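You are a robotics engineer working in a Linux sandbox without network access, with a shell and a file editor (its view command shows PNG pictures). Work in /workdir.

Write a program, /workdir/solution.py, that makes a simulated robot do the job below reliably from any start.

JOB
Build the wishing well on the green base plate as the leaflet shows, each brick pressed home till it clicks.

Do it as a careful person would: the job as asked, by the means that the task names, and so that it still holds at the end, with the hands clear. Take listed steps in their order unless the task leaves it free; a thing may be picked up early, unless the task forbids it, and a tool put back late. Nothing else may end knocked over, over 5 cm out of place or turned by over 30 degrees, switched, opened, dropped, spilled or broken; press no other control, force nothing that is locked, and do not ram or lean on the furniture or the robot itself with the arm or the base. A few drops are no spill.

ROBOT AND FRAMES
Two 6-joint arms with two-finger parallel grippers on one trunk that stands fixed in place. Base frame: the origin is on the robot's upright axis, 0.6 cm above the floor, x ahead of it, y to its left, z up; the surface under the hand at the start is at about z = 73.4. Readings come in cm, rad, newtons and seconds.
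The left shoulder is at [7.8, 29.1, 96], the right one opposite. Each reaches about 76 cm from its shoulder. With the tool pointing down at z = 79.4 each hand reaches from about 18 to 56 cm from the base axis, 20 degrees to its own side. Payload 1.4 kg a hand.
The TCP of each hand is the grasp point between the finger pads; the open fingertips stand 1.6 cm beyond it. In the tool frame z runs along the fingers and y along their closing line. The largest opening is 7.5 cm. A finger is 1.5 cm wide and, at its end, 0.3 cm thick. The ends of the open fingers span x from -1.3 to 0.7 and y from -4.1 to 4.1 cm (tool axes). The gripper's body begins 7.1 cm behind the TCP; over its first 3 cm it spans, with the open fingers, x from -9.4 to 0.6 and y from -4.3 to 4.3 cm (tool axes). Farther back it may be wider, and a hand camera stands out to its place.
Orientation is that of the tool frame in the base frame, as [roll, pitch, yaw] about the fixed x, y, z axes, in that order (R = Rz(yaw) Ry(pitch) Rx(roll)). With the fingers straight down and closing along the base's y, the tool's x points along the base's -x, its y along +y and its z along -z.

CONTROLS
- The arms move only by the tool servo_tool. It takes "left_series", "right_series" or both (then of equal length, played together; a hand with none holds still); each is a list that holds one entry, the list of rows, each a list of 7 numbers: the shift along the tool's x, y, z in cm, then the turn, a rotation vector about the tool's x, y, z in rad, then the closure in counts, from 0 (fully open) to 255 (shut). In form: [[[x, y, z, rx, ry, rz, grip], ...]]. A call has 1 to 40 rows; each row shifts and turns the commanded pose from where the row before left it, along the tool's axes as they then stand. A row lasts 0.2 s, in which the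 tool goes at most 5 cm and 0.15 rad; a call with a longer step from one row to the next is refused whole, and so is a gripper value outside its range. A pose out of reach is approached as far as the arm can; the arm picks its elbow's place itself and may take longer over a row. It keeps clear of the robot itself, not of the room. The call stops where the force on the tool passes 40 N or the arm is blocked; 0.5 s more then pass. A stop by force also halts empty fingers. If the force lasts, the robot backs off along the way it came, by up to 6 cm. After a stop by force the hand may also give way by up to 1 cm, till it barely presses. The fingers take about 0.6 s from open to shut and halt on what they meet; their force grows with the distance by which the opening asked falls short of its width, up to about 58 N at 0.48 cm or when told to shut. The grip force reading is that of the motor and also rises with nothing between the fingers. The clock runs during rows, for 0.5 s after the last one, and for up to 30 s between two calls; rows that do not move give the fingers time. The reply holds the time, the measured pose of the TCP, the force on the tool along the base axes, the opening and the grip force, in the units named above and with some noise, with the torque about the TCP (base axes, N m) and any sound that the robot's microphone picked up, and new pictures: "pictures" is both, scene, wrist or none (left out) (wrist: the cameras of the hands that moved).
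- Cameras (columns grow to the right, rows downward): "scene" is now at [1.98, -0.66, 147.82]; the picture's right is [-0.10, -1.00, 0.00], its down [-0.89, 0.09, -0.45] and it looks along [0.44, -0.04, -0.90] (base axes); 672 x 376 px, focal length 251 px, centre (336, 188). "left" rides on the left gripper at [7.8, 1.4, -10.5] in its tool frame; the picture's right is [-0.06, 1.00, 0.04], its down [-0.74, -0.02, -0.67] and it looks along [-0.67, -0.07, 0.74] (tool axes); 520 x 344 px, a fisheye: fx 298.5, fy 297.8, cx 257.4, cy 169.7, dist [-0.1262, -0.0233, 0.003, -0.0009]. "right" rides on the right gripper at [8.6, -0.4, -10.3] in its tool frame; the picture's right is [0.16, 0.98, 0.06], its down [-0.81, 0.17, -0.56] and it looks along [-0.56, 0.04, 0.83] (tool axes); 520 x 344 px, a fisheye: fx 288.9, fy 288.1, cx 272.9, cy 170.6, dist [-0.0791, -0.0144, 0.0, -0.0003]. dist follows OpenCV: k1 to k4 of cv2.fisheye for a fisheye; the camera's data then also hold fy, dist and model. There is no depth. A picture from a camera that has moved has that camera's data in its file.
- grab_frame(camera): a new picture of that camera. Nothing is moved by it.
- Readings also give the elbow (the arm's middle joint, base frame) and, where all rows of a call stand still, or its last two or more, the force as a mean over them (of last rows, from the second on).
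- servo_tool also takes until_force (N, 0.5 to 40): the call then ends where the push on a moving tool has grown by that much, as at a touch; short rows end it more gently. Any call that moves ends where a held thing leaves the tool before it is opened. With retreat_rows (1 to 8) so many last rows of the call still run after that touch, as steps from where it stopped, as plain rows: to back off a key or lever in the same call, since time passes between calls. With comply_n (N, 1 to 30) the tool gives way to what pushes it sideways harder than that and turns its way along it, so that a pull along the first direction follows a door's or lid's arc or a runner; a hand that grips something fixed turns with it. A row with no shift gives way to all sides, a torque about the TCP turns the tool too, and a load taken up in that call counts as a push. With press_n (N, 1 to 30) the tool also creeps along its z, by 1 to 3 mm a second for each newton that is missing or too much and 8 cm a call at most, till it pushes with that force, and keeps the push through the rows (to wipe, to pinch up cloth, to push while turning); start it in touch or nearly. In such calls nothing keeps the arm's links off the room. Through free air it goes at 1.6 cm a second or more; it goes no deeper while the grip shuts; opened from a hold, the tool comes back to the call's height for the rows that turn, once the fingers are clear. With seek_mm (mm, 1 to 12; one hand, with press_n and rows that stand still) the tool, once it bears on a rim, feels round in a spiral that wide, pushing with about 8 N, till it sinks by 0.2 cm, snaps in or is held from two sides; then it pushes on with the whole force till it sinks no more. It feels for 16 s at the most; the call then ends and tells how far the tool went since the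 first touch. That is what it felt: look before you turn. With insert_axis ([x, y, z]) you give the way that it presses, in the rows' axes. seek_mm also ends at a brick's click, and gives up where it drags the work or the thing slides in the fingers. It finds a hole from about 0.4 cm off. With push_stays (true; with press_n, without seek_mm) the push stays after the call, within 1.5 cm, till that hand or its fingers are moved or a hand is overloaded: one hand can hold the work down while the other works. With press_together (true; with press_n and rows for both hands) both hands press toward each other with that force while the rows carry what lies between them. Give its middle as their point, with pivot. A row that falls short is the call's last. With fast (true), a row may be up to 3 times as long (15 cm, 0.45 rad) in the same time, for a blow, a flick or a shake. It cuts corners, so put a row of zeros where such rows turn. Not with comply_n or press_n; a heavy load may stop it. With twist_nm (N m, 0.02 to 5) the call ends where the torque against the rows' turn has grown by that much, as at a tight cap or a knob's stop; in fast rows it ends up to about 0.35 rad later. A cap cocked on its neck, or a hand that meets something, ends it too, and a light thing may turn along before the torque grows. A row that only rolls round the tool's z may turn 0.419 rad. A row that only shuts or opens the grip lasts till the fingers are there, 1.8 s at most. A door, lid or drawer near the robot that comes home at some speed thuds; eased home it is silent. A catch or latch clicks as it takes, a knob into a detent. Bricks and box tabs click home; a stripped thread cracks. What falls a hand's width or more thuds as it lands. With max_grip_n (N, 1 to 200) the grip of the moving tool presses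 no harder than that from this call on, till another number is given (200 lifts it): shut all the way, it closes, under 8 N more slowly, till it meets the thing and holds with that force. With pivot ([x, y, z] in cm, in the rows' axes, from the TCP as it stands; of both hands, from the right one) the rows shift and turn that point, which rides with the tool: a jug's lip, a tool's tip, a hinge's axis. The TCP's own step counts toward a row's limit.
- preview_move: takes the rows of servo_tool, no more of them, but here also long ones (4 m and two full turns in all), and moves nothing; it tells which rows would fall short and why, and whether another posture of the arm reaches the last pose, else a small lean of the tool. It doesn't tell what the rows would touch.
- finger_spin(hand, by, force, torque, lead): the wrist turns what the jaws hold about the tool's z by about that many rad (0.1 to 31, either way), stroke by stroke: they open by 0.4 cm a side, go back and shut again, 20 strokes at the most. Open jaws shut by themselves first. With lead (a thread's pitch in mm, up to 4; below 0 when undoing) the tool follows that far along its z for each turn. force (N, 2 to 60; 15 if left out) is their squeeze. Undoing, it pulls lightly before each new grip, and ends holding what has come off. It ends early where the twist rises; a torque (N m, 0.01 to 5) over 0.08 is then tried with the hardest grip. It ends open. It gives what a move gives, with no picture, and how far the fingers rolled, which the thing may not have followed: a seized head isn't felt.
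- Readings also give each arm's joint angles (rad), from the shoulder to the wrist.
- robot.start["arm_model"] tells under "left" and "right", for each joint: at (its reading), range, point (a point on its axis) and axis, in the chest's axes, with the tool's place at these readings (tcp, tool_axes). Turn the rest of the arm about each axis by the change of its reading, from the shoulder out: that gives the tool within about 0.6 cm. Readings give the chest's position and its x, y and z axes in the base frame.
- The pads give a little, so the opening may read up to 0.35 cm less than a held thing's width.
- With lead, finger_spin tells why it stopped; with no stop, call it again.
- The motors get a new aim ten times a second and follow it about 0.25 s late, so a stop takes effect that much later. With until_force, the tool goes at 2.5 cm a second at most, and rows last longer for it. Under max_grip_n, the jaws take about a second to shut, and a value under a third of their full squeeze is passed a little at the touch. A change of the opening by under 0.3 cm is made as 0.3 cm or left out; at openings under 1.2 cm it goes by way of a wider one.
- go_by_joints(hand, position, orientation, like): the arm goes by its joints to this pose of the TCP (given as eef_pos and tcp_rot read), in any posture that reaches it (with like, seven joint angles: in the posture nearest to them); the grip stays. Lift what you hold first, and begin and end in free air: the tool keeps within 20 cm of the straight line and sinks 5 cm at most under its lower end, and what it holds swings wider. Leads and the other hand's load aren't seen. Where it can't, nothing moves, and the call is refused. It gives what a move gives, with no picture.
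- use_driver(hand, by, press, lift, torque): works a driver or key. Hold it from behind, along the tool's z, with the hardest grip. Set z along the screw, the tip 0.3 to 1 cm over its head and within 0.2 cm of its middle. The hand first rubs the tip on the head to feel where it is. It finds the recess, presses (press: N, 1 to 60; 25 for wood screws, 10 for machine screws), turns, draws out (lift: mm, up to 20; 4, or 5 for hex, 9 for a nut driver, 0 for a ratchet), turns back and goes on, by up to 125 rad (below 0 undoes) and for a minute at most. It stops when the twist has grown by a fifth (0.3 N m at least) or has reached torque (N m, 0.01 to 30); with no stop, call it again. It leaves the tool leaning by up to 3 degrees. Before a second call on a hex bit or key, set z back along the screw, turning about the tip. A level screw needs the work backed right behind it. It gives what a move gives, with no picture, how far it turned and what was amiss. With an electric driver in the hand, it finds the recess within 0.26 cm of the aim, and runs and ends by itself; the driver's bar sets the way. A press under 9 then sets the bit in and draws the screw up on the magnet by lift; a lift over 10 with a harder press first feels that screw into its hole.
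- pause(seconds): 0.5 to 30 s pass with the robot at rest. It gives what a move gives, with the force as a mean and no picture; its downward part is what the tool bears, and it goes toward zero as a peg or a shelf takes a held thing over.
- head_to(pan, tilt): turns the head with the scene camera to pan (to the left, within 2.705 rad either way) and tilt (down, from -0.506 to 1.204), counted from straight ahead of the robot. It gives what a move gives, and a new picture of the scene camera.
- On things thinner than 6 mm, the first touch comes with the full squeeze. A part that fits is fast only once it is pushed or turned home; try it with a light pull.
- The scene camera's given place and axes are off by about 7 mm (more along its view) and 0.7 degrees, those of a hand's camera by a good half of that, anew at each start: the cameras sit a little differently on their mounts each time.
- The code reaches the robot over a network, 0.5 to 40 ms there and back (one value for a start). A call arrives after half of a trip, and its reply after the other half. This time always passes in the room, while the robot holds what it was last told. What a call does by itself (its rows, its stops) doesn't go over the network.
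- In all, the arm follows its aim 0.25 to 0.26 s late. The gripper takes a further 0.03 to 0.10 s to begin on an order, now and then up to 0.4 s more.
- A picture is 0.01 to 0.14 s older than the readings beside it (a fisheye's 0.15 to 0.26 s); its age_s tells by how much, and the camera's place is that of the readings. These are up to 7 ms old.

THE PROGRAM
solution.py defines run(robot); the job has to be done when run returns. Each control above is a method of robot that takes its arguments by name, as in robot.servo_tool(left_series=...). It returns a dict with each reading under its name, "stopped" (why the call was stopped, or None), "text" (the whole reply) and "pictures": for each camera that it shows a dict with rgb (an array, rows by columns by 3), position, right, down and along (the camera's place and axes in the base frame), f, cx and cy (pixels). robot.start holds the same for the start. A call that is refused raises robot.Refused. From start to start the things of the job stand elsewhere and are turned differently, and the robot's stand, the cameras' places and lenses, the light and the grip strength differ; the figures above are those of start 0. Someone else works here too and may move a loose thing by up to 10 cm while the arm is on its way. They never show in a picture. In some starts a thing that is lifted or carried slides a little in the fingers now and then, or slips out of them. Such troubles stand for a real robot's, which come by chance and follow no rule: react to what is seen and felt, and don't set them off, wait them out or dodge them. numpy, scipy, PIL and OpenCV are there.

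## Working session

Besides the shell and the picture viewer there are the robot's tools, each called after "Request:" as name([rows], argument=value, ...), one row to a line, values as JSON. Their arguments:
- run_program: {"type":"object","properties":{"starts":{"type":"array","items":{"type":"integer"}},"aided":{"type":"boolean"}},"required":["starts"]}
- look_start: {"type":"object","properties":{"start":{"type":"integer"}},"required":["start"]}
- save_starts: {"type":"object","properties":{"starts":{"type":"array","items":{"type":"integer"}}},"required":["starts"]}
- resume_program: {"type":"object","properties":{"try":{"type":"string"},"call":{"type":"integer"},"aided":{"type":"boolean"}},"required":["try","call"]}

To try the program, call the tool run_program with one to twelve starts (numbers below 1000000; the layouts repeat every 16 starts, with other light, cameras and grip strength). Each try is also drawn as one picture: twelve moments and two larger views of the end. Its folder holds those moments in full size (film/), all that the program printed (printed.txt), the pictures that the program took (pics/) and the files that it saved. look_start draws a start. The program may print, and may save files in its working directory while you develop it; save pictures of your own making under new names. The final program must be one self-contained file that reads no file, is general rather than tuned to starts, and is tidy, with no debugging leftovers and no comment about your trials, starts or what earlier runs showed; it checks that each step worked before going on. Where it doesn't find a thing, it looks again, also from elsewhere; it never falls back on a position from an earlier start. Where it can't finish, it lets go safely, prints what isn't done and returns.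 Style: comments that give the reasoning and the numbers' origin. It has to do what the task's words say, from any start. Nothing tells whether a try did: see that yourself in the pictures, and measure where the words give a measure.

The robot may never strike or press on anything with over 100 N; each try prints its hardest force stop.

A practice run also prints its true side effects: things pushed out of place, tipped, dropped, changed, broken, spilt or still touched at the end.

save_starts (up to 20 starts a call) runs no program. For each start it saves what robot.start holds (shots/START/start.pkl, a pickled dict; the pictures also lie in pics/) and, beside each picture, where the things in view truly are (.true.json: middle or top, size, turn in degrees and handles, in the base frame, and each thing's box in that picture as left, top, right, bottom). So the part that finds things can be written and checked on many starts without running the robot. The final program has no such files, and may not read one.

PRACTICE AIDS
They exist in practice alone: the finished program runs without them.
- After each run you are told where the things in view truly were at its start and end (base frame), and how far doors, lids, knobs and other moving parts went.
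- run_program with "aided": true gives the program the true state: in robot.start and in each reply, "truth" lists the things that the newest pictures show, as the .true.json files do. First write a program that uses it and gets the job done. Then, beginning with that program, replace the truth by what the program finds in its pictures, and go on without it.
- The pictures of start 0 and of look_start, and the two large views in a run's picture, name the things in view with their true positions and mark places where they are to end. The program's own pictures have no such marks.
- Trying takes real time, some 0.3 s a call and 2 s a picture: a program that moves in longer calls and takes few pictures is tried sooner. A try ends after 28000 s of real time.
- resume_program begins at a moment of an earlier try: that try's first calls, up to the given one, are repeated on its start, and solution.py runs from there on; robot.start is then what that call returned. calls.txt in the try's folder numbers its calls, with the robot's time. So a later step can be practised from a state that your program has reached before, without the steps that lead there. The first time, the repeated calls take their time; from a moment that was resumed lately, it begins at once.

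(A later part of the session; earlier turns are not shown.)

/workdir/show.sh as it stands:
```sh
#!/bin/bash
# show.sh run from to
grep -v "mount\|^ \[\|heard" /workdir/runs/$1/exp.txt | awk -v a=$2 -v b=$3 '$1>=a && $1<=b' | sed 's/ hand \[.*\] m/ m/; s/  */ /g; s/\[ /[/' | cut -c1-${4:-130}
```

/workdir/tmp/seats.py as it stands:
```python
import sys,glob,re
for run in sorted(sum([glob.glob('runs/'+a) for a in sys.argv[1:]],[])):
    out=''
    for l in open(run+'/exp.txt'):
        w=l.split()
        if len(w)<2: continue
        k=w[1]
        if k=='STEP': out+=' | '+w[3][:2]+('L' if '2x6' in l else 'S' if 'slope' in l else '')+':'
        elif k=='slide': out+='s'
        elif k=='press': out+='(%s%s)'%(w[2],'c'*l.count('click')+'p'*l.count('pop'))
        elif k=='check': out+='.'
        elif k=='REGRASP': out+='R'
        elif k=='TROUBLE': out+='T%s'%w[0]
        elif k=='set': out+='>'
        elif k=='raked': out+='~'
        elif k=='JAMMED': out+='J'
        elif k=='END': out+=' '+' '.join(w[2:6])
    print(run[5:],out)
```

Request:
run_program(starts=[36,41,26,31,33,37,24,62,32,38], aided=true)

```text
start 36: the program ran to its end; ended at 1776 s after 1086 calls; force stops 0; side effects: none; picture: runs/026_start36/film.png
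truly, at the start (base frame, cm): green base plate middle [53.6, -14.9, 74.5], turned 99.0 degrees; blue two-by-two building tile middle [65.4, -23.2, 74.3], turned 12.0 degrees; grey two-by-six brick middle [66.0, -41.8, 75.1], turned -166.0 degrees; grey two-by-six brick middle [53.9, 32.2, 74.6], turned -107.0 degrees; grey two-by-two brick middle [47.3, -4.0, 75.1], turned -80.0 degrees; grey two-by-two brick middle [51.8, -44.6, 75.1], turned 112.0 degrees; white round brick middle [45.2, 18.3, 75.1], turned -57.0 degrees; white round brick middle [41.1, 32.0, 74.6], turned 35.0 degrees; pink round brick middle [60.6, -31.3, 75.1], turned -83.0 degrees; pink round brick middle [48.4, 13.4, 75.1], turned 70.0 degrees; brown two-by-six building plate middle [49.3, -32.2, 74.5], turned -73.0 degrees; purple two-by-two brick middle [64.6, -15.6, 75.1], turned -155.0 degrees; purple two-by-two sloped brick middle [57.4, -28.0, 75.1], turned 37.0 degrees; purple two-by-two sloped brick middle [59.8, 1.8, 75.1], turned -166.0 degrees; purple two-by-two sloped brick middle [46.3, 7.6, 75.1], turned -104.0 degrees; purple two-by-two sloped brick middle [63.2, 21.0, 75.1], turned 126.0 degrees
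truly, at the end (base frame, cm): green base plate middle [51.4, -12.7, 74.5], turned 95.0 degrees; grey two-by-six brick middle [51.1, -9.5, 75.8], turned -175.0 degrees; grey two-by-six brick middle [51.7, -15.9, 75.8], turned 5.0 degrees; grey two-by-two brick middle [48.2, -12.9, 75.8], turned -175.0 degrees; white round brick middle [48.2, -12.9, 77.7], turned 5.0 degrees; pink round brick middle [54.6, -12.4, 79.6], turned -86.0 degrees; pink round brick middle [48.2, -12.9, 79.6], turned 95.0 degrees; brown two-by-six building plate middle [51.4, -12.7, 80.9], turned 5.0 degrees; purple two-by-two brick middle [51.4, -12.7, 82.2], turned -176.0 degrees; purple two-by-two sloped brick middle [57.3, -28.1, 75.1], turned 37.0 degrees; purple two-by-two sloped brick middle [59.6, 1.7, 75.1], turned -166.0 degrees; purple two-by-two sloped brick middle [48.2, -12.9, 82.2], turned -175.0 degrees; purple two-by-two sloped brick middle [63.0, 20.9, 75.1], turned 126.0 degrees; yellow round brick middle [38.1, 12.4, 74.6], turned 20.0 degrees
Stopped, since no hand gets at the seat. Not built in: purple slope (step 8), purple slope (step 9), purple slope (step 9), yellow round brick (step 10)

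start 41: the program ran to its end; ended at 1983 s after 1420 calls; force stops 0; side effects: none; picture: runs/026_start41/film.png
truly, at the start (base frame, cm): green base plate middle [41.8, -11.8, 75.5], turned -79.0 degrees; blue two-by-two building tile middle [53.6, -21.5, 75.3], turned -54.0 degrees; grey two-by-six brick middle [47.7, -38.7, 76.1], turned -72.0 degrees; grey two-by-six brick middle [55.9, 15.7, 76.1], turned 41.0 degrees; grey two-by-two brick middle [53.1, -0.3, 76.1], turned -16.0 degrees; grey two-by-two brick middle [52.7, -29.9, 76.1], turned -179.0 degrees; white round brick middle [32.1, 27.0, 75.6], turned 177.0 degrees; white round brick middle [57.6, 30.6, 75.6], turned 156.0 degrees; pink round brick middle [45.2, -22.9, 76.1], turned 17.0 degrees; pink round brick middle [53.8, -6.8, 76.1], turned 173.0 degrees; brown two-by-six building plate middle [34.7, -26.8, 75.5], turned -109.0 degrees; purple two-by-two brick middle [33.6, -40.9, 76.1], turned -73.0 degrees; purple two-by-two sloped brick middle [39.7, 20.8, 76.1], turned 129.0 degrees; purple two-by-two sloped brick middle [30.9, 5.5, 75.6], turned -129.0 degrees; purple two-by-two sloped brick middle [46.4, 23.9, 76.1], turned 168.0 degrees; purple two-by-two sloped brick middle [30.5, 15.4, 75.6], turned 102.0 degrees
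truly, at the end (base frame, cm): green base plate middle [47.9, -6.7, 75.5], turned -54.0 degrees; blue two-by-two building tile middle [47.9, -6.7, 75.9], turned 36.0 degrees; grey two-by-six brick middle [50.4, -4.8, 76.8], turned 126.0 degrees; grey two-by-six brick middle [45.3, -8.6, 76.8], turned -54.0 degrees; grey two-by-two brick middle [49.8, -9.3, 76.8], turned -54.0 degrees; grey two-by-two brick middle [46.0, -4.1, 76.8], turned -54.0 degrees; white round brick middle [45.9, -4.1, 78.7], turned 126.0 degrees; white round brick middle [56.8, 0.2, 76.1], turned 63.0 degrees; pink round brick middle [45.3, -22.0, 76.1], turned 18.0 degrees; pink round brick middle [58.2, -8.8, 76.1], turned -173.0 degrees; brown two-by-six building plate middle [34.8, -26.2, 75.5], turned -108.0 degrees; purple two-by-two sloped brick middle [38.6, 21.3, 76.1], turned 127.0 degrees; purple two-by-two sloped brick middle [29.2, 5.4, 75.6], turned -135.0 degrees; purple two-by-two sloped brick middle [45.0, 24.6, 76.1], turned 168.0 degrees; purple two-by-two sloped brick middle [29.8, 15.5, 75.6], turned 92.0 degrees; yellow round brick middle [38.8, 15.0, 76.1], turned 126.0 degrees

start 26: the program ran to its end; ended at 487 s after 260 calls; force stops 0; side effects: none; picture: runs/026_start26/film.png
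truly, at the start (base frame, cm): green base plate middle [45.9, 2.4, 74.3], turned -116.0 degrees; blue two-by-two building tile middle [48.8, -13.5, 74.1], turned -102.0 degrees; grey two-by-six brick middle [53.1, -27.7, 74.9], turned 160.0 degrees; grey two-by-six brick middle [53.5, 34.0, 74.9], turned 16.0 degrees; grey two-by-two brick middle [53.0, 13.2, 74.9], turned -6.0 degrees; grey two-by-two brick middle [47.2, 27.0, 74.9], turned -179.0 degrees; white round brick middle [31.5, 40.7, 74.4], turned 130.0 degrees; white round brick middle [30.3, 33.9, 74.4], turned 90.0 degrees; pink round brick middle [57.8, 14.0, 74.9], turned 33.0 degrees; pink round brick middle [49.1, -20.9, 74.9], turned 165.0 degrees; brown two-by-six building plate middle [41.3, -10.8, 74.3], turned -11.0 degrees; purple two-by-two brick middle [30.2, 21.1, 74.4], turned -66.0 degrees; purple two-by-two sloped brick middle [54.3, -13.7, 74.9], turned 109.0 degrees; purple two-by-two sloped brick middle [38.3, 12.4, 74.9], turned -153.0 degrees; purple two-by-two sloped brick middle [37.3, -29.7, 74.9], turned -14.0 degrees; purple two-by-two sloped brick middle [38.1, 44.7, 74.4], turned 151.0 degrees
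truly, at the end (base frame, cm): green base plate middle [40.2, -21.2, 74.7], turned -142.0 degrees; blue two-by-two building tile middle [40.2, -21.2, 75.3], turned -52.0 degrees; grey two-by-six brick middle [53.9, -31.8, 74.9], turned -156.0 degrees; grey two-by-six brick middle [53.4, 33.9, 74.9], turned 16.0 degrees; grey two-by-two brick middle [52.9, 13.2, 74.9], turned -6.0 degrees; grey two-by-two brick middle [47.1, 27.0, 74.9], turned -179.0 degrees; white round brick middle [31.5, 40.7, 74.4], turned 130.0 degrees; white round brick middle [30.3, 33.9, 74.4], turned 90.0 degrees; pink round brick middle [57.8, 14.0, 74.9], turned 33.0 degrees; pink round brick middle [49.2, -30.4, 74.9], turned -100.0 degrees; brown two-by-six building plate middle [40.8, -10.5, 74.3], turned -12.0 degrees; purple two-by-two brick middle [30.2, 21.1, 74.4], turned -66.0 degrees; purple two-by-two sloped brick middle [54.2, -13.7, 74.9], turned 109.0 degrees; purple two-by-two sloped brick middle [38.2, 12.4, 74.9], turned -153.0 degrees; purple two-by-two sloped brick middle [36.3, -31.4, 74.9], turned 1.0 degrees; purple two-by-two sloped brick middle [38.1, 44.7, 74.4], turned 151.0 degrees
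Stopped, since the fingers did not get hold of the blue tile. Not built in: blue tile (step 2), grey 2x6 brick (step 3), grey 2x6 brick (step 3), grey 2x2 brick (step 4), grey 2x2 brick (step 4), white round brick (step 5), white round brick (step 5), pink round brick (step 6), pink round brick (step 6), brown 2x6 plate (step 7), purple 2x2 brick (step 8), purple slope (step 8), purple slope (step 8), purple slope (step 9), purple slope (step 9), yellow round brick (step 10)

start 31: the program ran to its end; ended at 1890 s after 1411 calls; force stops 0; side effects: none; picture: runs/026_start31/film.png
truly, at the start (base frame, cm): green base plate middle [39.7, 3.2, 74.3], turned 104.0 degrees; blue two-by-two building tile middle [41.6, -9.4, 74.1], turned 107.0 degrees; grey two-by-six brick middle [39.7, -25.9, 75.0], turned -77.0 degrees; grey two-by-six brick middle [48.6, 29.0, 75.0], turned 136.0 degrees; grey two-by-two brick middle [31.3, 37.8, 75.0], turned -180.0 degrees; grey two-by-two brick middle [55.9, -19.1, 75.0], turned 40.0 degrees; white round brick middle [37.5, 49.6, 74.5], turned -94.0 degrees; white round brick middle [42.2, 35.6, 75.0], turned 103.0 degrees; pink round brick middle [35.8, 15.0, 75.0], turned 129.0 degrees; pink round brick middle [47.5, 21.7, 75.0], turned -132.0 degrees; brown two-by-six building plate middle [36.8, -11.8, 74.3], turned -90.0 degrees; purple two-by-two brick middle [53.2, 11.5, 75.0], turned -30.0 degrees; purple two-by-two sloped brick middle [49.5, -13.8, 75.0], turned -52.0 degrees; purple two-by-two sloped brick middle [53.0, -1.2, 75.0], turned 162.0 degrees; purple two-by-two sloped brick middle [24.6, 33.4, 74.5], turned -25.0 degrees; purple two-by-two sloped brick middle [26.7, 45.5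, 74.5], turned 79.0 degrees
truly, at the end (base frame, cm): green base plate middle [38.7, 9.4, 74.3], turned 103.0 degrees; grey two-by-six brick middle [39.5, 6.2, 75.6], turned 13.0 degrees; grey two-by-six brick middle [38.0, 12.5, 75.7], turned -167.0 degrees; grey two-by-two brick middle [35.6, 8.6, 75.6], turned 103.0 degrees; white round brick middle [35.6, 8.6, 77.5], turned 13.0 degrees; pink round brick middle [35.6, 8.6, 79.4], turned 13.0 degrees; brown two-by-six building plate middle [38.7, 9.4, 80.7], turned 13.0 degrees; purple two-by-two brick middle [38.7, 9.4, 82.0], turned 13.0 degrees; purple two-by-two sloped brick middle [49.5, -13.8, 75.0], turned -52.0 degrees; purple two-by-two sloped brick middle [35.6, 8.6, 82.1], turned -167.0 degrees; purple two-by-two sloped brick middle [24.6, 33.4, 74.5], turned -25.0 degrees; purple two-by-two sloped brick middle [41.8, 10.1, 82.0], turned 13.0 degrees; yellow round brick middle [25.7, 22.4, 74.5], turned 5.0 degrees; activity tray middle [45.0, 4.2, 73.9], turned -85.0 degrees; leaflet middle [71.1, -3.4, 86.6], turned -85.0 degrees
The pink round brick sits flush, but no click was heard.

start 33: the program ran to its end; ended at 725 s after 382 calls; force stops 0; side effects: none; picture: runs/026_start33/film.png
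truly, at the start (base frame, cm): green base plate middle [49.9, -16.6, 75.6], turned 161.0 degrees; blue two-by-two building tile middle [52.4, -28.1, 75.3], turned -99.0 degrees; grey two-by-six brick middle [41.8, -46.5, 76.2], turned -71.0 degrees; grey two-by-six brick middle [58.8, 14.8, 76.2], turned -34.0 degrees; grey two-by-two brick middle [50.3, -4.2, 76.2], turned 159.0 degrees; grey two-by-two brick middle [48.2, -47.4, 76.2], turned -70.0 degrees; white round brick middle [48.9, 11.0, 76.2], turned 11.0 degrees; white round brick middle [42.0, 12.2, 76.2], turned -61.0 degrees; pink round brick middle [59.4, -0.2, 76.2], turned 122.0 degrees; pink round brick middle [58.8, -25.2, 76.2], turned 133.0 degrees; brown two-by-six building plate middle [39.6, -30.9, 75.6], turned -74.0 degrees; purple two-by-two brick middle [51.3, 18.9, 76.2], turned -53.0 degrees; purple two-by-two sloped brick middle [30.0, -29.0, 75.7], turned -54.0 degrees; purple two-by-two sloped brick middle [33.1, -4.8, 75.7], turned -151.0 degrees; purple two-by-two sloped brick middle [51.4, 26.9, 75.7], turned 68.0 degrees; purple two-by-two sloped brick middle [34.3, 25.9, 75.7], turned -153.0 degrees
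truly, at the end (base frame, cm): green base plate middle [40.2, -6.2, 76.1], turned 120.0 degrees; blue two-by-two building tile middle [40.2, -6.2, 76.5], turned -150.0 degrees; grey two-by-six brick middle [41.8, -46.5, 76.2], turned -71.0 degrees; grey two-by-six brick middle [58.8, 14.8, 76.2], turned -34.0 degrees; grey two-by-two brick middle [52.6, -6.6, 76.2], turned 149.0 degrees; grey two-by-two brick middle [48.3, -47.4, 76.2], turned -70.0 degrees; white round brick middle [54.2, 13.6, 76.6], turned -141.0 degrees; white round brick middle [42.0, 12.2, 76.2], turned -61.0 degrees; pink round brick middle [60.3, -1.9, 76.2], turned 120.0 degrees; pink round brick middle [59.4, -26.3, 76.2], turned 122.0 degrees; brown two-by-six building plate middle [39.6, -30.9, 75.6], turned -74.0 degrees; purple two-by-two brick middle [51.3, 18.9, 76.2], turned -53.0 degrees; purple two-by-two sloped brick middle [30.0, -29.0, 75.7], turned -54.0 degrees; purple two-by-two sloped brick middle [31.2, -2.3, 75.7], turned -150.0 degrees; purple two-by-two sloped brick middle [51.4, 26.9, 75.7], turned 68.0 degrees; purple two-by-two sloped brick middle [34.3, 25.9, 75.7], turned -153.0 degrees
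Stopped, since no hand gets at the blue tile. Not built in: blue tile (step 2), grey 2x6 brick (step 3), grey 2x6 brick (step 3), grey 2x2 brick (step 4), grey 2x2 brick (step 4), white round brick (step 5), white round brick (step 5), pink round brick (step 6), pink round brick (step 6), brown 2x6 plate (step 7), purple 2x2 brick (step 8), purple slope (step 8), purple slope (step 8), purple slope (step 9), purple slope (step 9), yellow round brick (step 10)

start 37: the program ran to its end; ended at 840 s after 615 calls; force stops 0; side effects: none; picture: runs/026_start37/film.png
truly, at the start (base frame, cm): green base plate middle [48.7, -16.4, 74.3], turned 100.0 degrees; blue two-by-two building tile middle [47.0, -27.5, 74.1], turned -110.0 degrees; grey two-by-six brick middle [40.6, -45.2, 75.0], turned 98.0 degrees; grey two-by-six brick middle [61.9, 6.9, 75.0], turned 94.0 degrees; grey two-by-two brick middle [58.4, -4.1, 75.0], turned 158.0 degrees; grey two-by-two brick middle [48.8, -50.8, 75.0], turned 180.0 degrees; white round brick middle [39.5, 28.7, 74.5], turned 25.0 degrees; white round brick middle [60.1, -22.2, 75.0], turned 170.0 degrees; pink round brick middle [49.6, -40.1, 75.0], turned 38.0 degrees; pink round brick middle [58.6, 19.6, 75.0], turned -156.0 degrees; brown two-by-six building plate middle [41.0, -32.9, 74.3], turned -90.0 degrees; purple two-by-two brick middle [35.2, 13.3, 74.5], turned -73.0 degrees; purple two-by-two sloped brick middle [51.3, -0.3, 75.0], turned 25.0 degrees; purple two-by-two sloped brick middle [33.2, 3.2, 74.5], turned -165.0 degrees; purple two-by-two sloped brick middle [48.5, 17.6, 75.0], turned 76.0 degrees; purple two-by-two sloped brick middle [46.4, 10.9, 75.0], turned 12.0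 degrees
truly, at the end (base frame, cm): green base plate middle [44.4, -15.7, 74.7], turned 94.0 degrees; blue two-by-two building tile middle [60.5, -9.6, 74.1], turned -70.0 degrees; grey two-by-six brick middle [40.6, -45.2, 75.0], turned 98.0 degrees; grey two-by-six brick middle [61.9, 6.9, 75.0], turned 94.0 degrees; grey two-by-two brick middle [58.4, -4.1, 75.0], turned 158.0 degrees; grey two-by-two brick middle [48.8, -50.8, 75.0], turned 180.0 degrees; white round brick middle [39.5, 28.7, 74.5], turned 25.0 degrees; white round brick middle [60.1, -22.2, 75.0], turned 170.0 degrees; pink round brick middle [49.6, -40.1, 75.0], turned 38.0 degrees; pink round brick middle [58.6, 19.6, 75.0], turned -156.0 degrees; brown two-by-six building plate middle [42.2, -30.1, 74.3], turned -89.0 degrees; purple two-by-two brick middle [35.2, 13.3, 74.5], turned -73.0 degrees; purple two-by-two sloped brick middle [51.3, -0.3, 75.0], turned 25.0 degrees; purple two-by-two sloped brick middle [33.2, 3.2, 74.5], turned -165.0 degrees; purple two-by-two sloped brick middle [48.5, 17.6, 75.0], turned 76.0 degrees; purple two-by-two sloped brick middle [46.4, 10.9, 75.0], turned 12.0 degrees
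Stopped, since the blue tile does not come to rest over its seat. Not built in: blue tile (step 2), grey 2x6 brick (step 3), grey 2x6 brick (step 3), grey 2x2 brick (step 4), grey 2x2 brick (step 4), white round brick (step 5), white round brick (step 5), pink round brick (step 6), pink round brick (step 6), brown 2x6 plate (step 7), purple 2x2 brick (step 8), purple slope (step 8), purple slope (step 8), purple slope (step 9), purple slope (step 9), yellow round brick (step 10)

start 24: the program ran to its end; ended at 990 s after 705 calls; force stops 0; side effects: none; picture: runs/026_start24/film.png
truly, at the start (base frame, cm): green base plate middle [38.7, 4.9, 75.7], turned 83.0 degrees; blue two-by-two building tile middle [48.3, -12.7, 75.5], turned -159.0 degrees; grey two-by-six brick middle [38.9, -29.7, 76.4], turned -20.0 degrees; grey two-by-six brick middle [47.2, 28.8, 76.4], turned 178.0 degrees; grey two-by-two brick middle [37.8, 23.5, 76.4], turned -67.0 degrees; grey two-by-two brick middle [42.8, 18.2, 76.4], turned 44.0 degrees; white round brick middle [32.0, 31.4, 76.4], turned 15.0 degrees; white round brick middle [39.8, 35.7, 76.4], turned -30.0 degrees; pink round brick middle [44.2, -23.8, 76.4], turned 162.0 degrees; pink round brick middle [50.1, 11.2, 76.4], turned 108.0 degrees; brown two-by-six building plate middle [36.2, -8.6, 75.7], turned -163.0 degrees; purple two-by-two brick middle [24.2, 36.0, 75.9], turned 138.0 degrees; purple two-by-two sloped brick middle [26.3, -19.8, 75.9], turned -16.0 degrees; purple two-by-two sloped brick middle [27.1, 0.3, 75.9], turned 156.0 degrees; purple two-by-two sloped brick middle [23.4, 28.6, 75.9], turned -32.0 degrees; purple two-by-two sloped brick middle [51.8, -2.7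, 76.4], turned 168.0 degrees
truly, at the end (base frame, cm): green base plate middle [37.8, 2.0, 75.7], turned 94.0 degrees; blue two-by-two building tile middle [38.6, -21.9, 75.5], turned -96.0 degrees; grey two-by-six brick middle [38.9, -29.8, 76.4], turned -20.0 degrees; grey two-by-six brick middle [47.1, 28.8, 76.4], turned 178.0 degrees; grey two-by-two brick middle [37.8, 23.5, 76.4], turned -67.0 degrees; grey two-by-two brick middle [42.8, 18.2, 76.4], turned 44.0 degrees; white round brick middle [32.0, 31.4, 76.4], turned 15.0 degrees; white round brick middle [39.8, 35.7, 76.4], turned -30.0 degrees; pink round brick middle [44.1, -23.8, 76.4], turned 162.0 degrees; pink round brick middle [50.1, 11.2, 76.4], turned 108.0 degrees; brown two-by-six building plate middle [36.1, -8.6, 75.7], turned -163.0 degrees; purple two-by-two brick middle [24.2, 36.0, 75.9], turned 138.0 degrees; purple two-by-two sloped brick middle [26.3, -19.8, 75.9], turned -16.0 degrees; purple two-by-two sloped brick middle [27.1, 0.3, 75.9], turned 156.0 degrees; purple two-by-two sloped brick middle [23.4, 28.6, 75.9], turned -32.0 degrees; purple two-by-two sloped brick middle [51.8, -2.7, 76.4], turned 168.0 degrees
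Stopped, since the blue tile does not come to rest over its seat. Not built in: blue tile (step 2), grey 2x6 brick (step 3), grey 2x6 brick (step 3), grey 2x2 brick (step 4), grey 2x2 brick (step 4), white round brick (step 5), white round brick (step 5), pink round brick (step 6), pink round brick (step 6), brown 2x6 plate (step 7), purple 2x2 brick (step 8), purple slope (step 8), purple slope (step 8), purple slope (step 9), purple slope (step 9), yellow round brick (step 10)

start 62: the program ran to its end; ended at 1283 s after 882 calls; force stops 1, the hardest at 49 N; side effects: none; picture: runs/026_start62/film.png
truly, at the start (base frame, cm): green base plate middle [51.7, -16.7, 74.3], turned 81.0 degrees; blue two-by-two building tile middle [66.0, -34.1, 74.1], turned 0.0 degrees; grey two-by-six brick middle [61.0, -47.4, 74.9], turned 92.0 degrees; grey two-by-six brick middle [50.9, 9.7, 74.9], turned -143.0 degrees; grey two-by-two brick middle [63.1, 1.3, 74.9], turned -152.0 degrees; grey two-by-two brick middle [49.7, -5.6, 74.9], turned 151.0 degrees; white round brick middle [39.5, 12.0, 74.4], turned 106.0 degrees; white round brick middle [61.6, 25.4, 74.4], turned 100.0 degrees; pink round brick middle [67.8, -7.6, 74.9], turned -141.0 degrees; pink round brick middle [68.5, 8.0, 74.9], turned -178.0 degrees; brown two-by-six building plate middle [47.9, -30.9, 74.3], turned -101.0 degrees; purple two-by-two brick middle [48.9, 14.5, 74.9], turned 108.0 degrees; purple two-by-two sloped brick middle [39.1, -40.1, 74.4], turned 115.0 degrees; purple two-by-two sloped brick middle [51.6, -50.9, 74.9], turned -165.0 degrees; purple two-by-two sloped brick middle [64.1, -25.5, 74.9], turned -145.0 degrees; purple two-by-two sloped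 brick middle [50.7, 24.3, 74.4], turned 127.0 degrees
truly, at the end (base frame, cm): green base plate middle [59.5, -12.7, 74.3], turned 120.0 degrees; grey two-by-six brick middle [57.9, -9.9, 75.6], turned -150.0 degrees; grey two-by-six brick middle [61.1, -15.4, 75.6], turned -150.0 degrees; grey two-by-two brick middle [56.7, -14.3, 75.5], turned -150.0 degrees; white round brick middle [62.2, -11.0, 77.5], turned 30.0 degrees; white round brick middle [56.7, -14.3, 77.5], turned 120.0 degrees; pink round brick middle [59.8, -12.4, 76.6], turned 119.0 degrees; pink round brick middle [68.4, 8.0, 74.9], turned -178.0 degrees; brown two-by-six building plate middle [47.9, -30.8, 74.3], turned -101.0 degrees; purple two-by-two brick middle [48.9, 14.5, 74.9], turned 108.0 degrees; purple two-by-two sloped brick middle [39.1, -40.1, 74.4], turned 115.0 degrees; purple two-by-two sloped brick middle [51.6, -50.9, 74.9], turned -165.0 degrees; purple two-by-two sloped brick middle [64.8, -26.7, 74.9], turned -169.0 degrees; purple two-by-two sloped brick middle [50.7, 24.3, 74.4], turned 127.0 degrees; yellow round brick middle [65.8, 16.9, 74.9], turned -62.0 degrees
Stopped, since no hand gets at the pink round brick. Not built in: pink round brick (step 6), pink round brick (step 6), brown 2x6 plate (step 7), purple 2x2 brick (step 8), purple slope (step 8), purple slope (step 8), purple slope (step 9), purple slope (step 9), yellow round brick (step 10)

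start 32: the program ran to its end; ended at 1847 s after 1467 calls; force stops 0; side effects: well is still touched; picture: runs/026_start32/film.png
truly, at the start (base frame, cm): green base plate middle [39.9, -12.0, 74.4], turned 104.0 degrees; blue two-by-two building tile middle [46.9, -25.9, 74.2], turned 93.0 degrees; grey two-by-six brick middle [39.0, -46.3, 75.1], turned 16.0 degrees; grey two-by-six brick middle [39.0, 10.8, 75.1], turned -143.0 degrees; grey two-by-two brick middle [52.5, -23.0, 75.1], turned 155.0 degrees; grey two-by-two brick middle [42.6, 7.0, 75.1], turned 121.0 degrees; white round brick middle [49.4, -3.3, 75.1], turned -71.0 degrees; white round brick middle [23.6, 13.5, 74.6], turned 141.0 degrees; pink round brick middle [53.5, -30.9, 75.1], turned 161.0 degrees; pink round brick middle [31.0, 20.2, 75.1], turned 69.0 degrees; brown two-by-six building plate middle [34.7, -25.7, 74.4], turned 142.0 degrees; purple two-by-two brick middle [49.1, 11.2, 75.1], turned -43.0 degrees; purple two-by-two sloped brick middle [35.6, 0.2, 75.1], turned 19.0 degrees; purple two-by-two sloped brick middle [50.8, 17.6, 75.1], turned -24.0 degrees; purple two-by-two sloped brick middle [24.1, 26.2, 74.6], turned 130.0 degrees; purple two-by-two sloped brick middle [43.8, 31.9, 74.6], turned -135.0 degrees
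truly, at the end (base frame, cm): green base plate middle [42.2, -9.7, 74.4], turned 100.0 degrees; blue two-by-two building tile middle [42.2, -9.7, 74.9], turned 100.0 degrees; grey two-by-six brick middle [39.1, -10.3, 75.7], turned 101.0 degrees; grey two-by-six brick middle [45.4, -9.2, 75.7], turned -80.0 degrees; grey two-by-two brick middle [42.8, -12.9, 75.7], turned -170.0 degrees; grey two-by-two brick middle [41.6, -6.6, 75.7], turned -169.0 degrees; white round brick middle [10.1, -51.0, 93.6], turned -166.0 degrees; white round brick middle [23.6, 13.5, 74.6], turned 141.0 degrees; pink round brick middle [53.3, -30.9, 75.1], turned 161.0 degrees; pink round brick middle [30.9, 20.2, 75.1], turned 69.0 degrees; brown two-by-six building plate middle [34.5, -25.7, 74.4], turned 142.0 degrees; purple two-by-two brick middle [48.9, 11.2, 75.1], turned -43.0 degrees; purple two-by-two sloped brick middle [35.4, 0.2, 75.1], turned 19.0 degrees; purple two-by-two sloped brick middle [50.7, 17.6, 75.1], turned -24.0 degrees; purple two-by-two sloped brick middle [24.1, 26.2, 74.6], turned 130.0 degrees; purple two-by-two sloped brick middle [43.8, 31.9, 74.6], turned -135.0 degrees
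Stopped, since something lies where a brick was to be set down. Not built in: white round brick (step 5), white round brick (step 5), pink round brick (step 6), pink round brick (step 6), brown 2x6 plate (step 7), purple 2x2 brick (step 8), purple slope (step 8), purple slope (step 8), purple slope (step 9), purple slope (step 9), yellow round brick (step 10)

start 38: the program ran to its end; ended at 1216 s after 913 calls; force stops 0; side effects: none; picture: runs/026_start38/film.png
truly, at the start (base frame, cm): green base plate middle [44.6, -6.3, 75.0], turned 111.0 degrees; blue two-by-two building tile middle [57.2, -10.5, 74.8], turned 21.0 degrees; grey two-by-six brick middle [56.7, -33.0, 75.7], turned -130.0 degrees; grey two-by-six brick middle [40.8, 20.1, 75.7], turned 20.0 degrees; grey two-by-two brick middle [59.9, -22.7, 75.7], turned -137.0 degrees; grey two-by-two brick middle [48.1, -35.8, 75.7], turned -26.0 degrees; white round brick middle [27.7, 21.2, 75.2], turned 102.0 degrees; white round brick middle [28.8, 15.1, 75.2], turned -105.0 degrees; pink round brick middle [54.2, 20.6, 75.7], turned -154.0 degrees; pink round brick middle [38.3, 9.3, 75.7], turned 120.0 degrees; brown two-by-six building plate middle [41.0, -26.4, 75.0], turned -81.0 degrees; purple two-by-two brick middle [39.9, 27.7, 75.7], turned -87.0 degrees; purple two-by-two sloped brick middle [55.9, 11.8, 75.7], turned -157.0 degrees; purple two-by-two sloped brick middle [49.7, -18.8, 75.7], turned 13.0 degrees; purple two-by-two sloped brick middle [57.6, 5.7, 75.7], turned -27.0 degrees; purple two-by-two sloped brick middle [30.9, 37.2, 75.2], turned 39.0 degrees
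truly, at the end (base frame, cm): green base plate middle [47.0, -7.0, 75.0], turned 96.0 degrees; blue two-by-two building tile middle [50.8, 7.0, 74.8], turned 39.0 degrees; grey two-by-six brick middle [56.7, -33.0, 75.7], turned -130.0 degrees; grey two-by-six brick middle [40.8, 20.1, 75.7], turned 20.0 degrees; grey two-by-two brick middle [59.9, -22.7, 75.7], turned -137.0 degrees; grey two-by-two brick middle [48.1, -35.8, 75.7], turned -26.0 degrees; white round brick middle [27.7, 21.2, 75.2], turned 102.0 degrees; white round brick middle [28.8, 15.1, 75.2], turned -105.0 degrees; pink round brick middle [54.2, 20.6, 75.7], turned -154.0 degrees; pink round brick middle [38.3, 9.3, 75.7], turned 120.0 degrees; brown two-by-six building plate middle [41.0, -26.4, 75.0], turned -81.0 degrees; purple two-by-two brick middle [39.9, 27.7, 75.7], turned -87.0 degrees; purple two-by-two sloped brick middle [55.9, 11.8, 75.7], turned -157.0 degrees; purple two-by-two sloped brick middle [49.6, -18.8, 75.7], turned 13.0 degrees; purple two-by-two sloped brick middle [57.6, 5.7, 75.7], turned -27.0 degrees; purple two-by-two sloped brick middle [30.9, 37.2, 75.2], turned 39.0 degrees
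Stopped, since the blue tile does not find its studs. Not built in: blue tile (step 2), grey 2x6 brick (step 3), grey 2x6 brick (step 3), grey 2x2 brick (step 4), grey 2x2 brick (step 4), white round brick (step 5), white round brick (step 5), pink round brick (step 6), pink round brick (step 6), brown 2x6 plate (step 7), purple 2x2 brick (step 8), purple slope (step 8), purple slope (step 8), purple slope (step 9), purple slope (step 9), yellow round brick (step 10)
```

```bash
cd /workdir && python tmp/seats.py '026_*' | cut -c1-900; sh show.sh 026_start38 40 140 170 | head -120
```

```text
026_start24  | bl:T61> | bl:T96> | bl:T133> | bl:sT235> | bl:ssssssT352> | bl:ssssssT467> | bl:T503> | bl:sss.RsssssssT656> | bl:T695> sim 990 s cpu
026_start26  | bl:T60> | bl:ssssssssT172>T177> | bl:T199 | bl:T213 | bl:T228 | bl:T242 | bl:T258 sim 487 s cpu
026_start31  | bl:s.(25c). | grL:s(23).(36).(36).(25c). | grL:s(23).(36).(36).(36).(25c). | gr:ssT278> | gr:T320> | gr:T360> | gr:s(23).(25c). | gr:T457> | gr:T495> | gr:T548> | gr:T602>T611> | gr:s(16c). | wh:s(16c). | wh:s(23).(13c). | pi:T740 | pi:s(23).(36).(36).(36).(36).T822.(36).(36).(36).(36).T869.(36).(36).(36).(36). | pi:s(23).(13c). | brL:ssssssssssssT1055> | brL:ssssssssssT1166> | brL:sss(23).(36).(25cc). | pu:s(16c). | puS:s(23).(13c). | puS:ss(23) sim 1890 s cpu
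026_start32  | bl:T60> | bl:ssssssT155> | bl:sssss.Rssssssssss.T321 | bl:s.RssssssT437> | bl:sssssT521> | bl:ssssssT626> | bl:ssssss.Rs.(25c). | grL:s(23).(36).(36).(36).(25c). | grL:s(23).(36).(36).(25c). | gr:s(23).(25c). | gr:ssssssssT1059>T1066> | gr:T1104> | gr:T1141> | gr:sssssssssssT1275> | gr:s(23).(25c). | wh:ssssssssT1436>T1441>T1445>T1450>T1456>T1461> sim 1847 s cpu
026_start33  | bl:ssssss.RT101 | bl:T132> | bl:T174 | bl:T185 | bl:T212>T219> | bl:T246> | bl:> | bl:T317> | bl:T363> | bl:T381 | bl:T381 | bl:T381 | bl:T381 | bl:T381 sim 725 s cpu
026_start36  | bl:> | bl:T85> | bl:T123> | bl:T142 | bl:> | bl:ssssss.(25c). | grL:> | grL:ss(23).(36).(36).(25c). | grL:> | grL:ss(23).(36).(36).(36).(25c). | gr:T487 | gr:s(23).(13). | gr:T557> | gr:T571 | gr:~ | gr:T613> | gr:s(16c). | wh:> | wh:s(16c). | wh:> | wh:s(16c). | pi:s(23).(13c). | pi:> | pi:T877> | pi:s(16cc). | brL:s(23c). | pu:> | pu:s(16c). | puS:s(23).(13c).T1083T1084T1085T1085T1085 sim 1776 s cpu
026_start37  | bl:sT135> | bl:T169> | bl:s.T227 | bl:T255> | bl:T292> | bl:T327> | bl:sssss.RssssssT474> | bl:sss.T544 | bl:s.T579 | bl:T603> sim 840 s cpu
026_start38  | bl:ssssssT126> | bl:T163> | bl:sssssT267> | bl:sss.T341 | bl:T368> | bl:sssT480> | bl:T517> | bl:ssssT624> | bl:sssT733> | bl:> | bl:T790> | bl:ssssT902> sim 1216 s cpu
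026_start41  | bl:ssss.T101 | bl:T126> | bl:T162> | bl:sss.T236 | bl:sssssT330> | bl:T367> | bl:T388> | bl:sss.(25c). | grL:s(23).(36).(36).(25c). | grL:> | grL:s(23).(36).(36).(36).(25c). | gr:T685> | gr:sT737> | gr:sssT795> | gr:sT844> | gr:sssssT963> | gr:s(23).(25c). | gr:ssT1125> | gr:T1135 | gr:> | gr:sT1244>T1248>T1252> | gr:s(23).(13c). | wh:T1339> | wh:T1374> | wh:s(16c) sim 1983 s cpu
026_start62  | bl:> | bl:sssT138> | bl:s.(25c). | grL:> | grL:s(23).(36).(36).(25c). | grL:> | grL:ss(23).(36).(36).(36).(25c). | gr:ss(23).(13). | gr:~ | gr:> | gr:sssssssss(23).(13c). | wh:s(16c). | wh:> | wh:T730> | wh:s(16c). | pi:~ | pi:ssT855> | pi:T875 | pi:T876 | pi:T877 | pi:T878 | pi:T879 | pi:T880 sim 1282 s cpu
 40 refine [-0.5 0.3 0.7| 0.3 0.1 -0.1] 0.90
 44 ground 0.14 F 6.6 True
 45 refine [-1.3 0.7 -0.5| 0.5 0.8 0.5] 0.76
 47 shut [-1.5 0.0 -0.9| 0.0 -0.2 0.0] 3.05
 49 load [-0.6 -0.1 1.1| 0.4 -0.2 -0.1] m0.76
 51 miss [-3.3 -1.8 12.0|-0.3 8.1 -0.1] m0.37 SLID
 53 miss [-0.0 1.4 10.8|-0.0 -1.2 0.5] m0.34 SLID
 57 miss [-4.5 2.0 3.2|-0.0 0.0 -0.2] m0.36 SLID
 57 rests [-5.9 2. 4.2]
 61 slide 0 1.7 [9.5 -4.7 0.3]
 63 miss [-0.0 -3.6 5.8|-0.2 1.4 0.9] m0.50 SLID
 63 rests [2.3 -3.6 4.2]
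 68 slide 0 2.3 [-3. 6.6 0.1]
 70 miss [-3.0 -3.0 4.3| 1.0 -13.0 -0.9] m-0.13 SLID
 70 rests [-2.8 -3. 4.2]
 72 miss [-1.9 1.1 13.6|-1.5 15.9 3.4] m0.12 SLID
 78 miss [2.9 -1.0 0.5|-0.2 -16.0 0.4] m0.41 SLID
 78 rests [2.9 -1. 0.5]
 80 miss [-0.2 2.0 11.3|-0.1 14.5 1.5] m0.02 SLID
 86 miss [1.6 -0.6 3.4| 0.2 -2.3 0.4] m0.41 SLID
 86 rests [0.3 -0.6 4.2]
 88 slide 0 0.8 [-1.7 2.3 0.2]
 90 miss [4.0 -1.6 8.2| 0.2 -15.1 -3.6] m0.09 SLID
 90 rests [4. -1.6 8.2]
 92 miss [2.3 3.1 11.4| 0.2 10.2 -0.0] m0.10 SLID
 96 miss [-3.3 -1.0 3.6|-0.6 -9.0 2.0] m0.28 SLID
 96 rests [-4.1 -1. 4.2]
 98 miss [-4.2 0.8 15.2| 2.0 15.4 -3.2] m0.13 SLID
103 miss [-4.5 -0.6 -0.3| 1.7 0.6 -1.8] m0.88 SLID
103 rests [-4.5 -0.6 -0.3]
106 slide 0 1.2 [7.3 0.4 1.4]
108 miss [-3.0 -3.9 -4.2|-1.1 8.1 2.2] m-0.34 SLID
108 rests [-3. -3.9 -4.2]
110 miss [9.5 -3.8 -4.1|-0.9 -4.5 1.3] m0.13 SLID
113 miss [-17.7 -1.9 -0.4| 1.2 19.4 -0.3] m0.21 SLID
113 rests [-17.7 -1.9 -0.4]
115 miss [5.6 0.7 2.2| 0.9 -0.4 -1.5] m0.33 SLID
118 miss [-5.5 -2.3 -4.8|-1.9 2.3 1.1] m3.86 SLID
118 rests [-5.5 -2.3 -4.8]
120 slide 0 0.8 [1.1 2.4 -4.6]
122 well sure 0.84 jump 0.5
122 miss [0.2 -0.1 -9.5|-0.4 1.4 -0.1] m0.00 SLID
122 rests [0.2 -0.1 -9.5]
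126 slide 0 1.7 [-0.6 1.8 -0.2]
126 TROUBLE the blue tile does not find its studs
134 set down [5.6 0.3 -9.7| 0.2 -1.4 0.1]
137 STEP 2 blue tile t=295 cost 5.5 [48.8 -29.36 73.71]
139 hover [('blue tile', 0.94, 1, array([1.7, 0.3, 0.7])), ('brown 2x6 plate', 0.69, 1, array([-7.6, 2.7, 1. ])), ('grey 2x2 brick', 0.73, 0, array([-0.3, -6.8, 1.5])), (
139 grasp right 0 0 cost 5.5 seat
```

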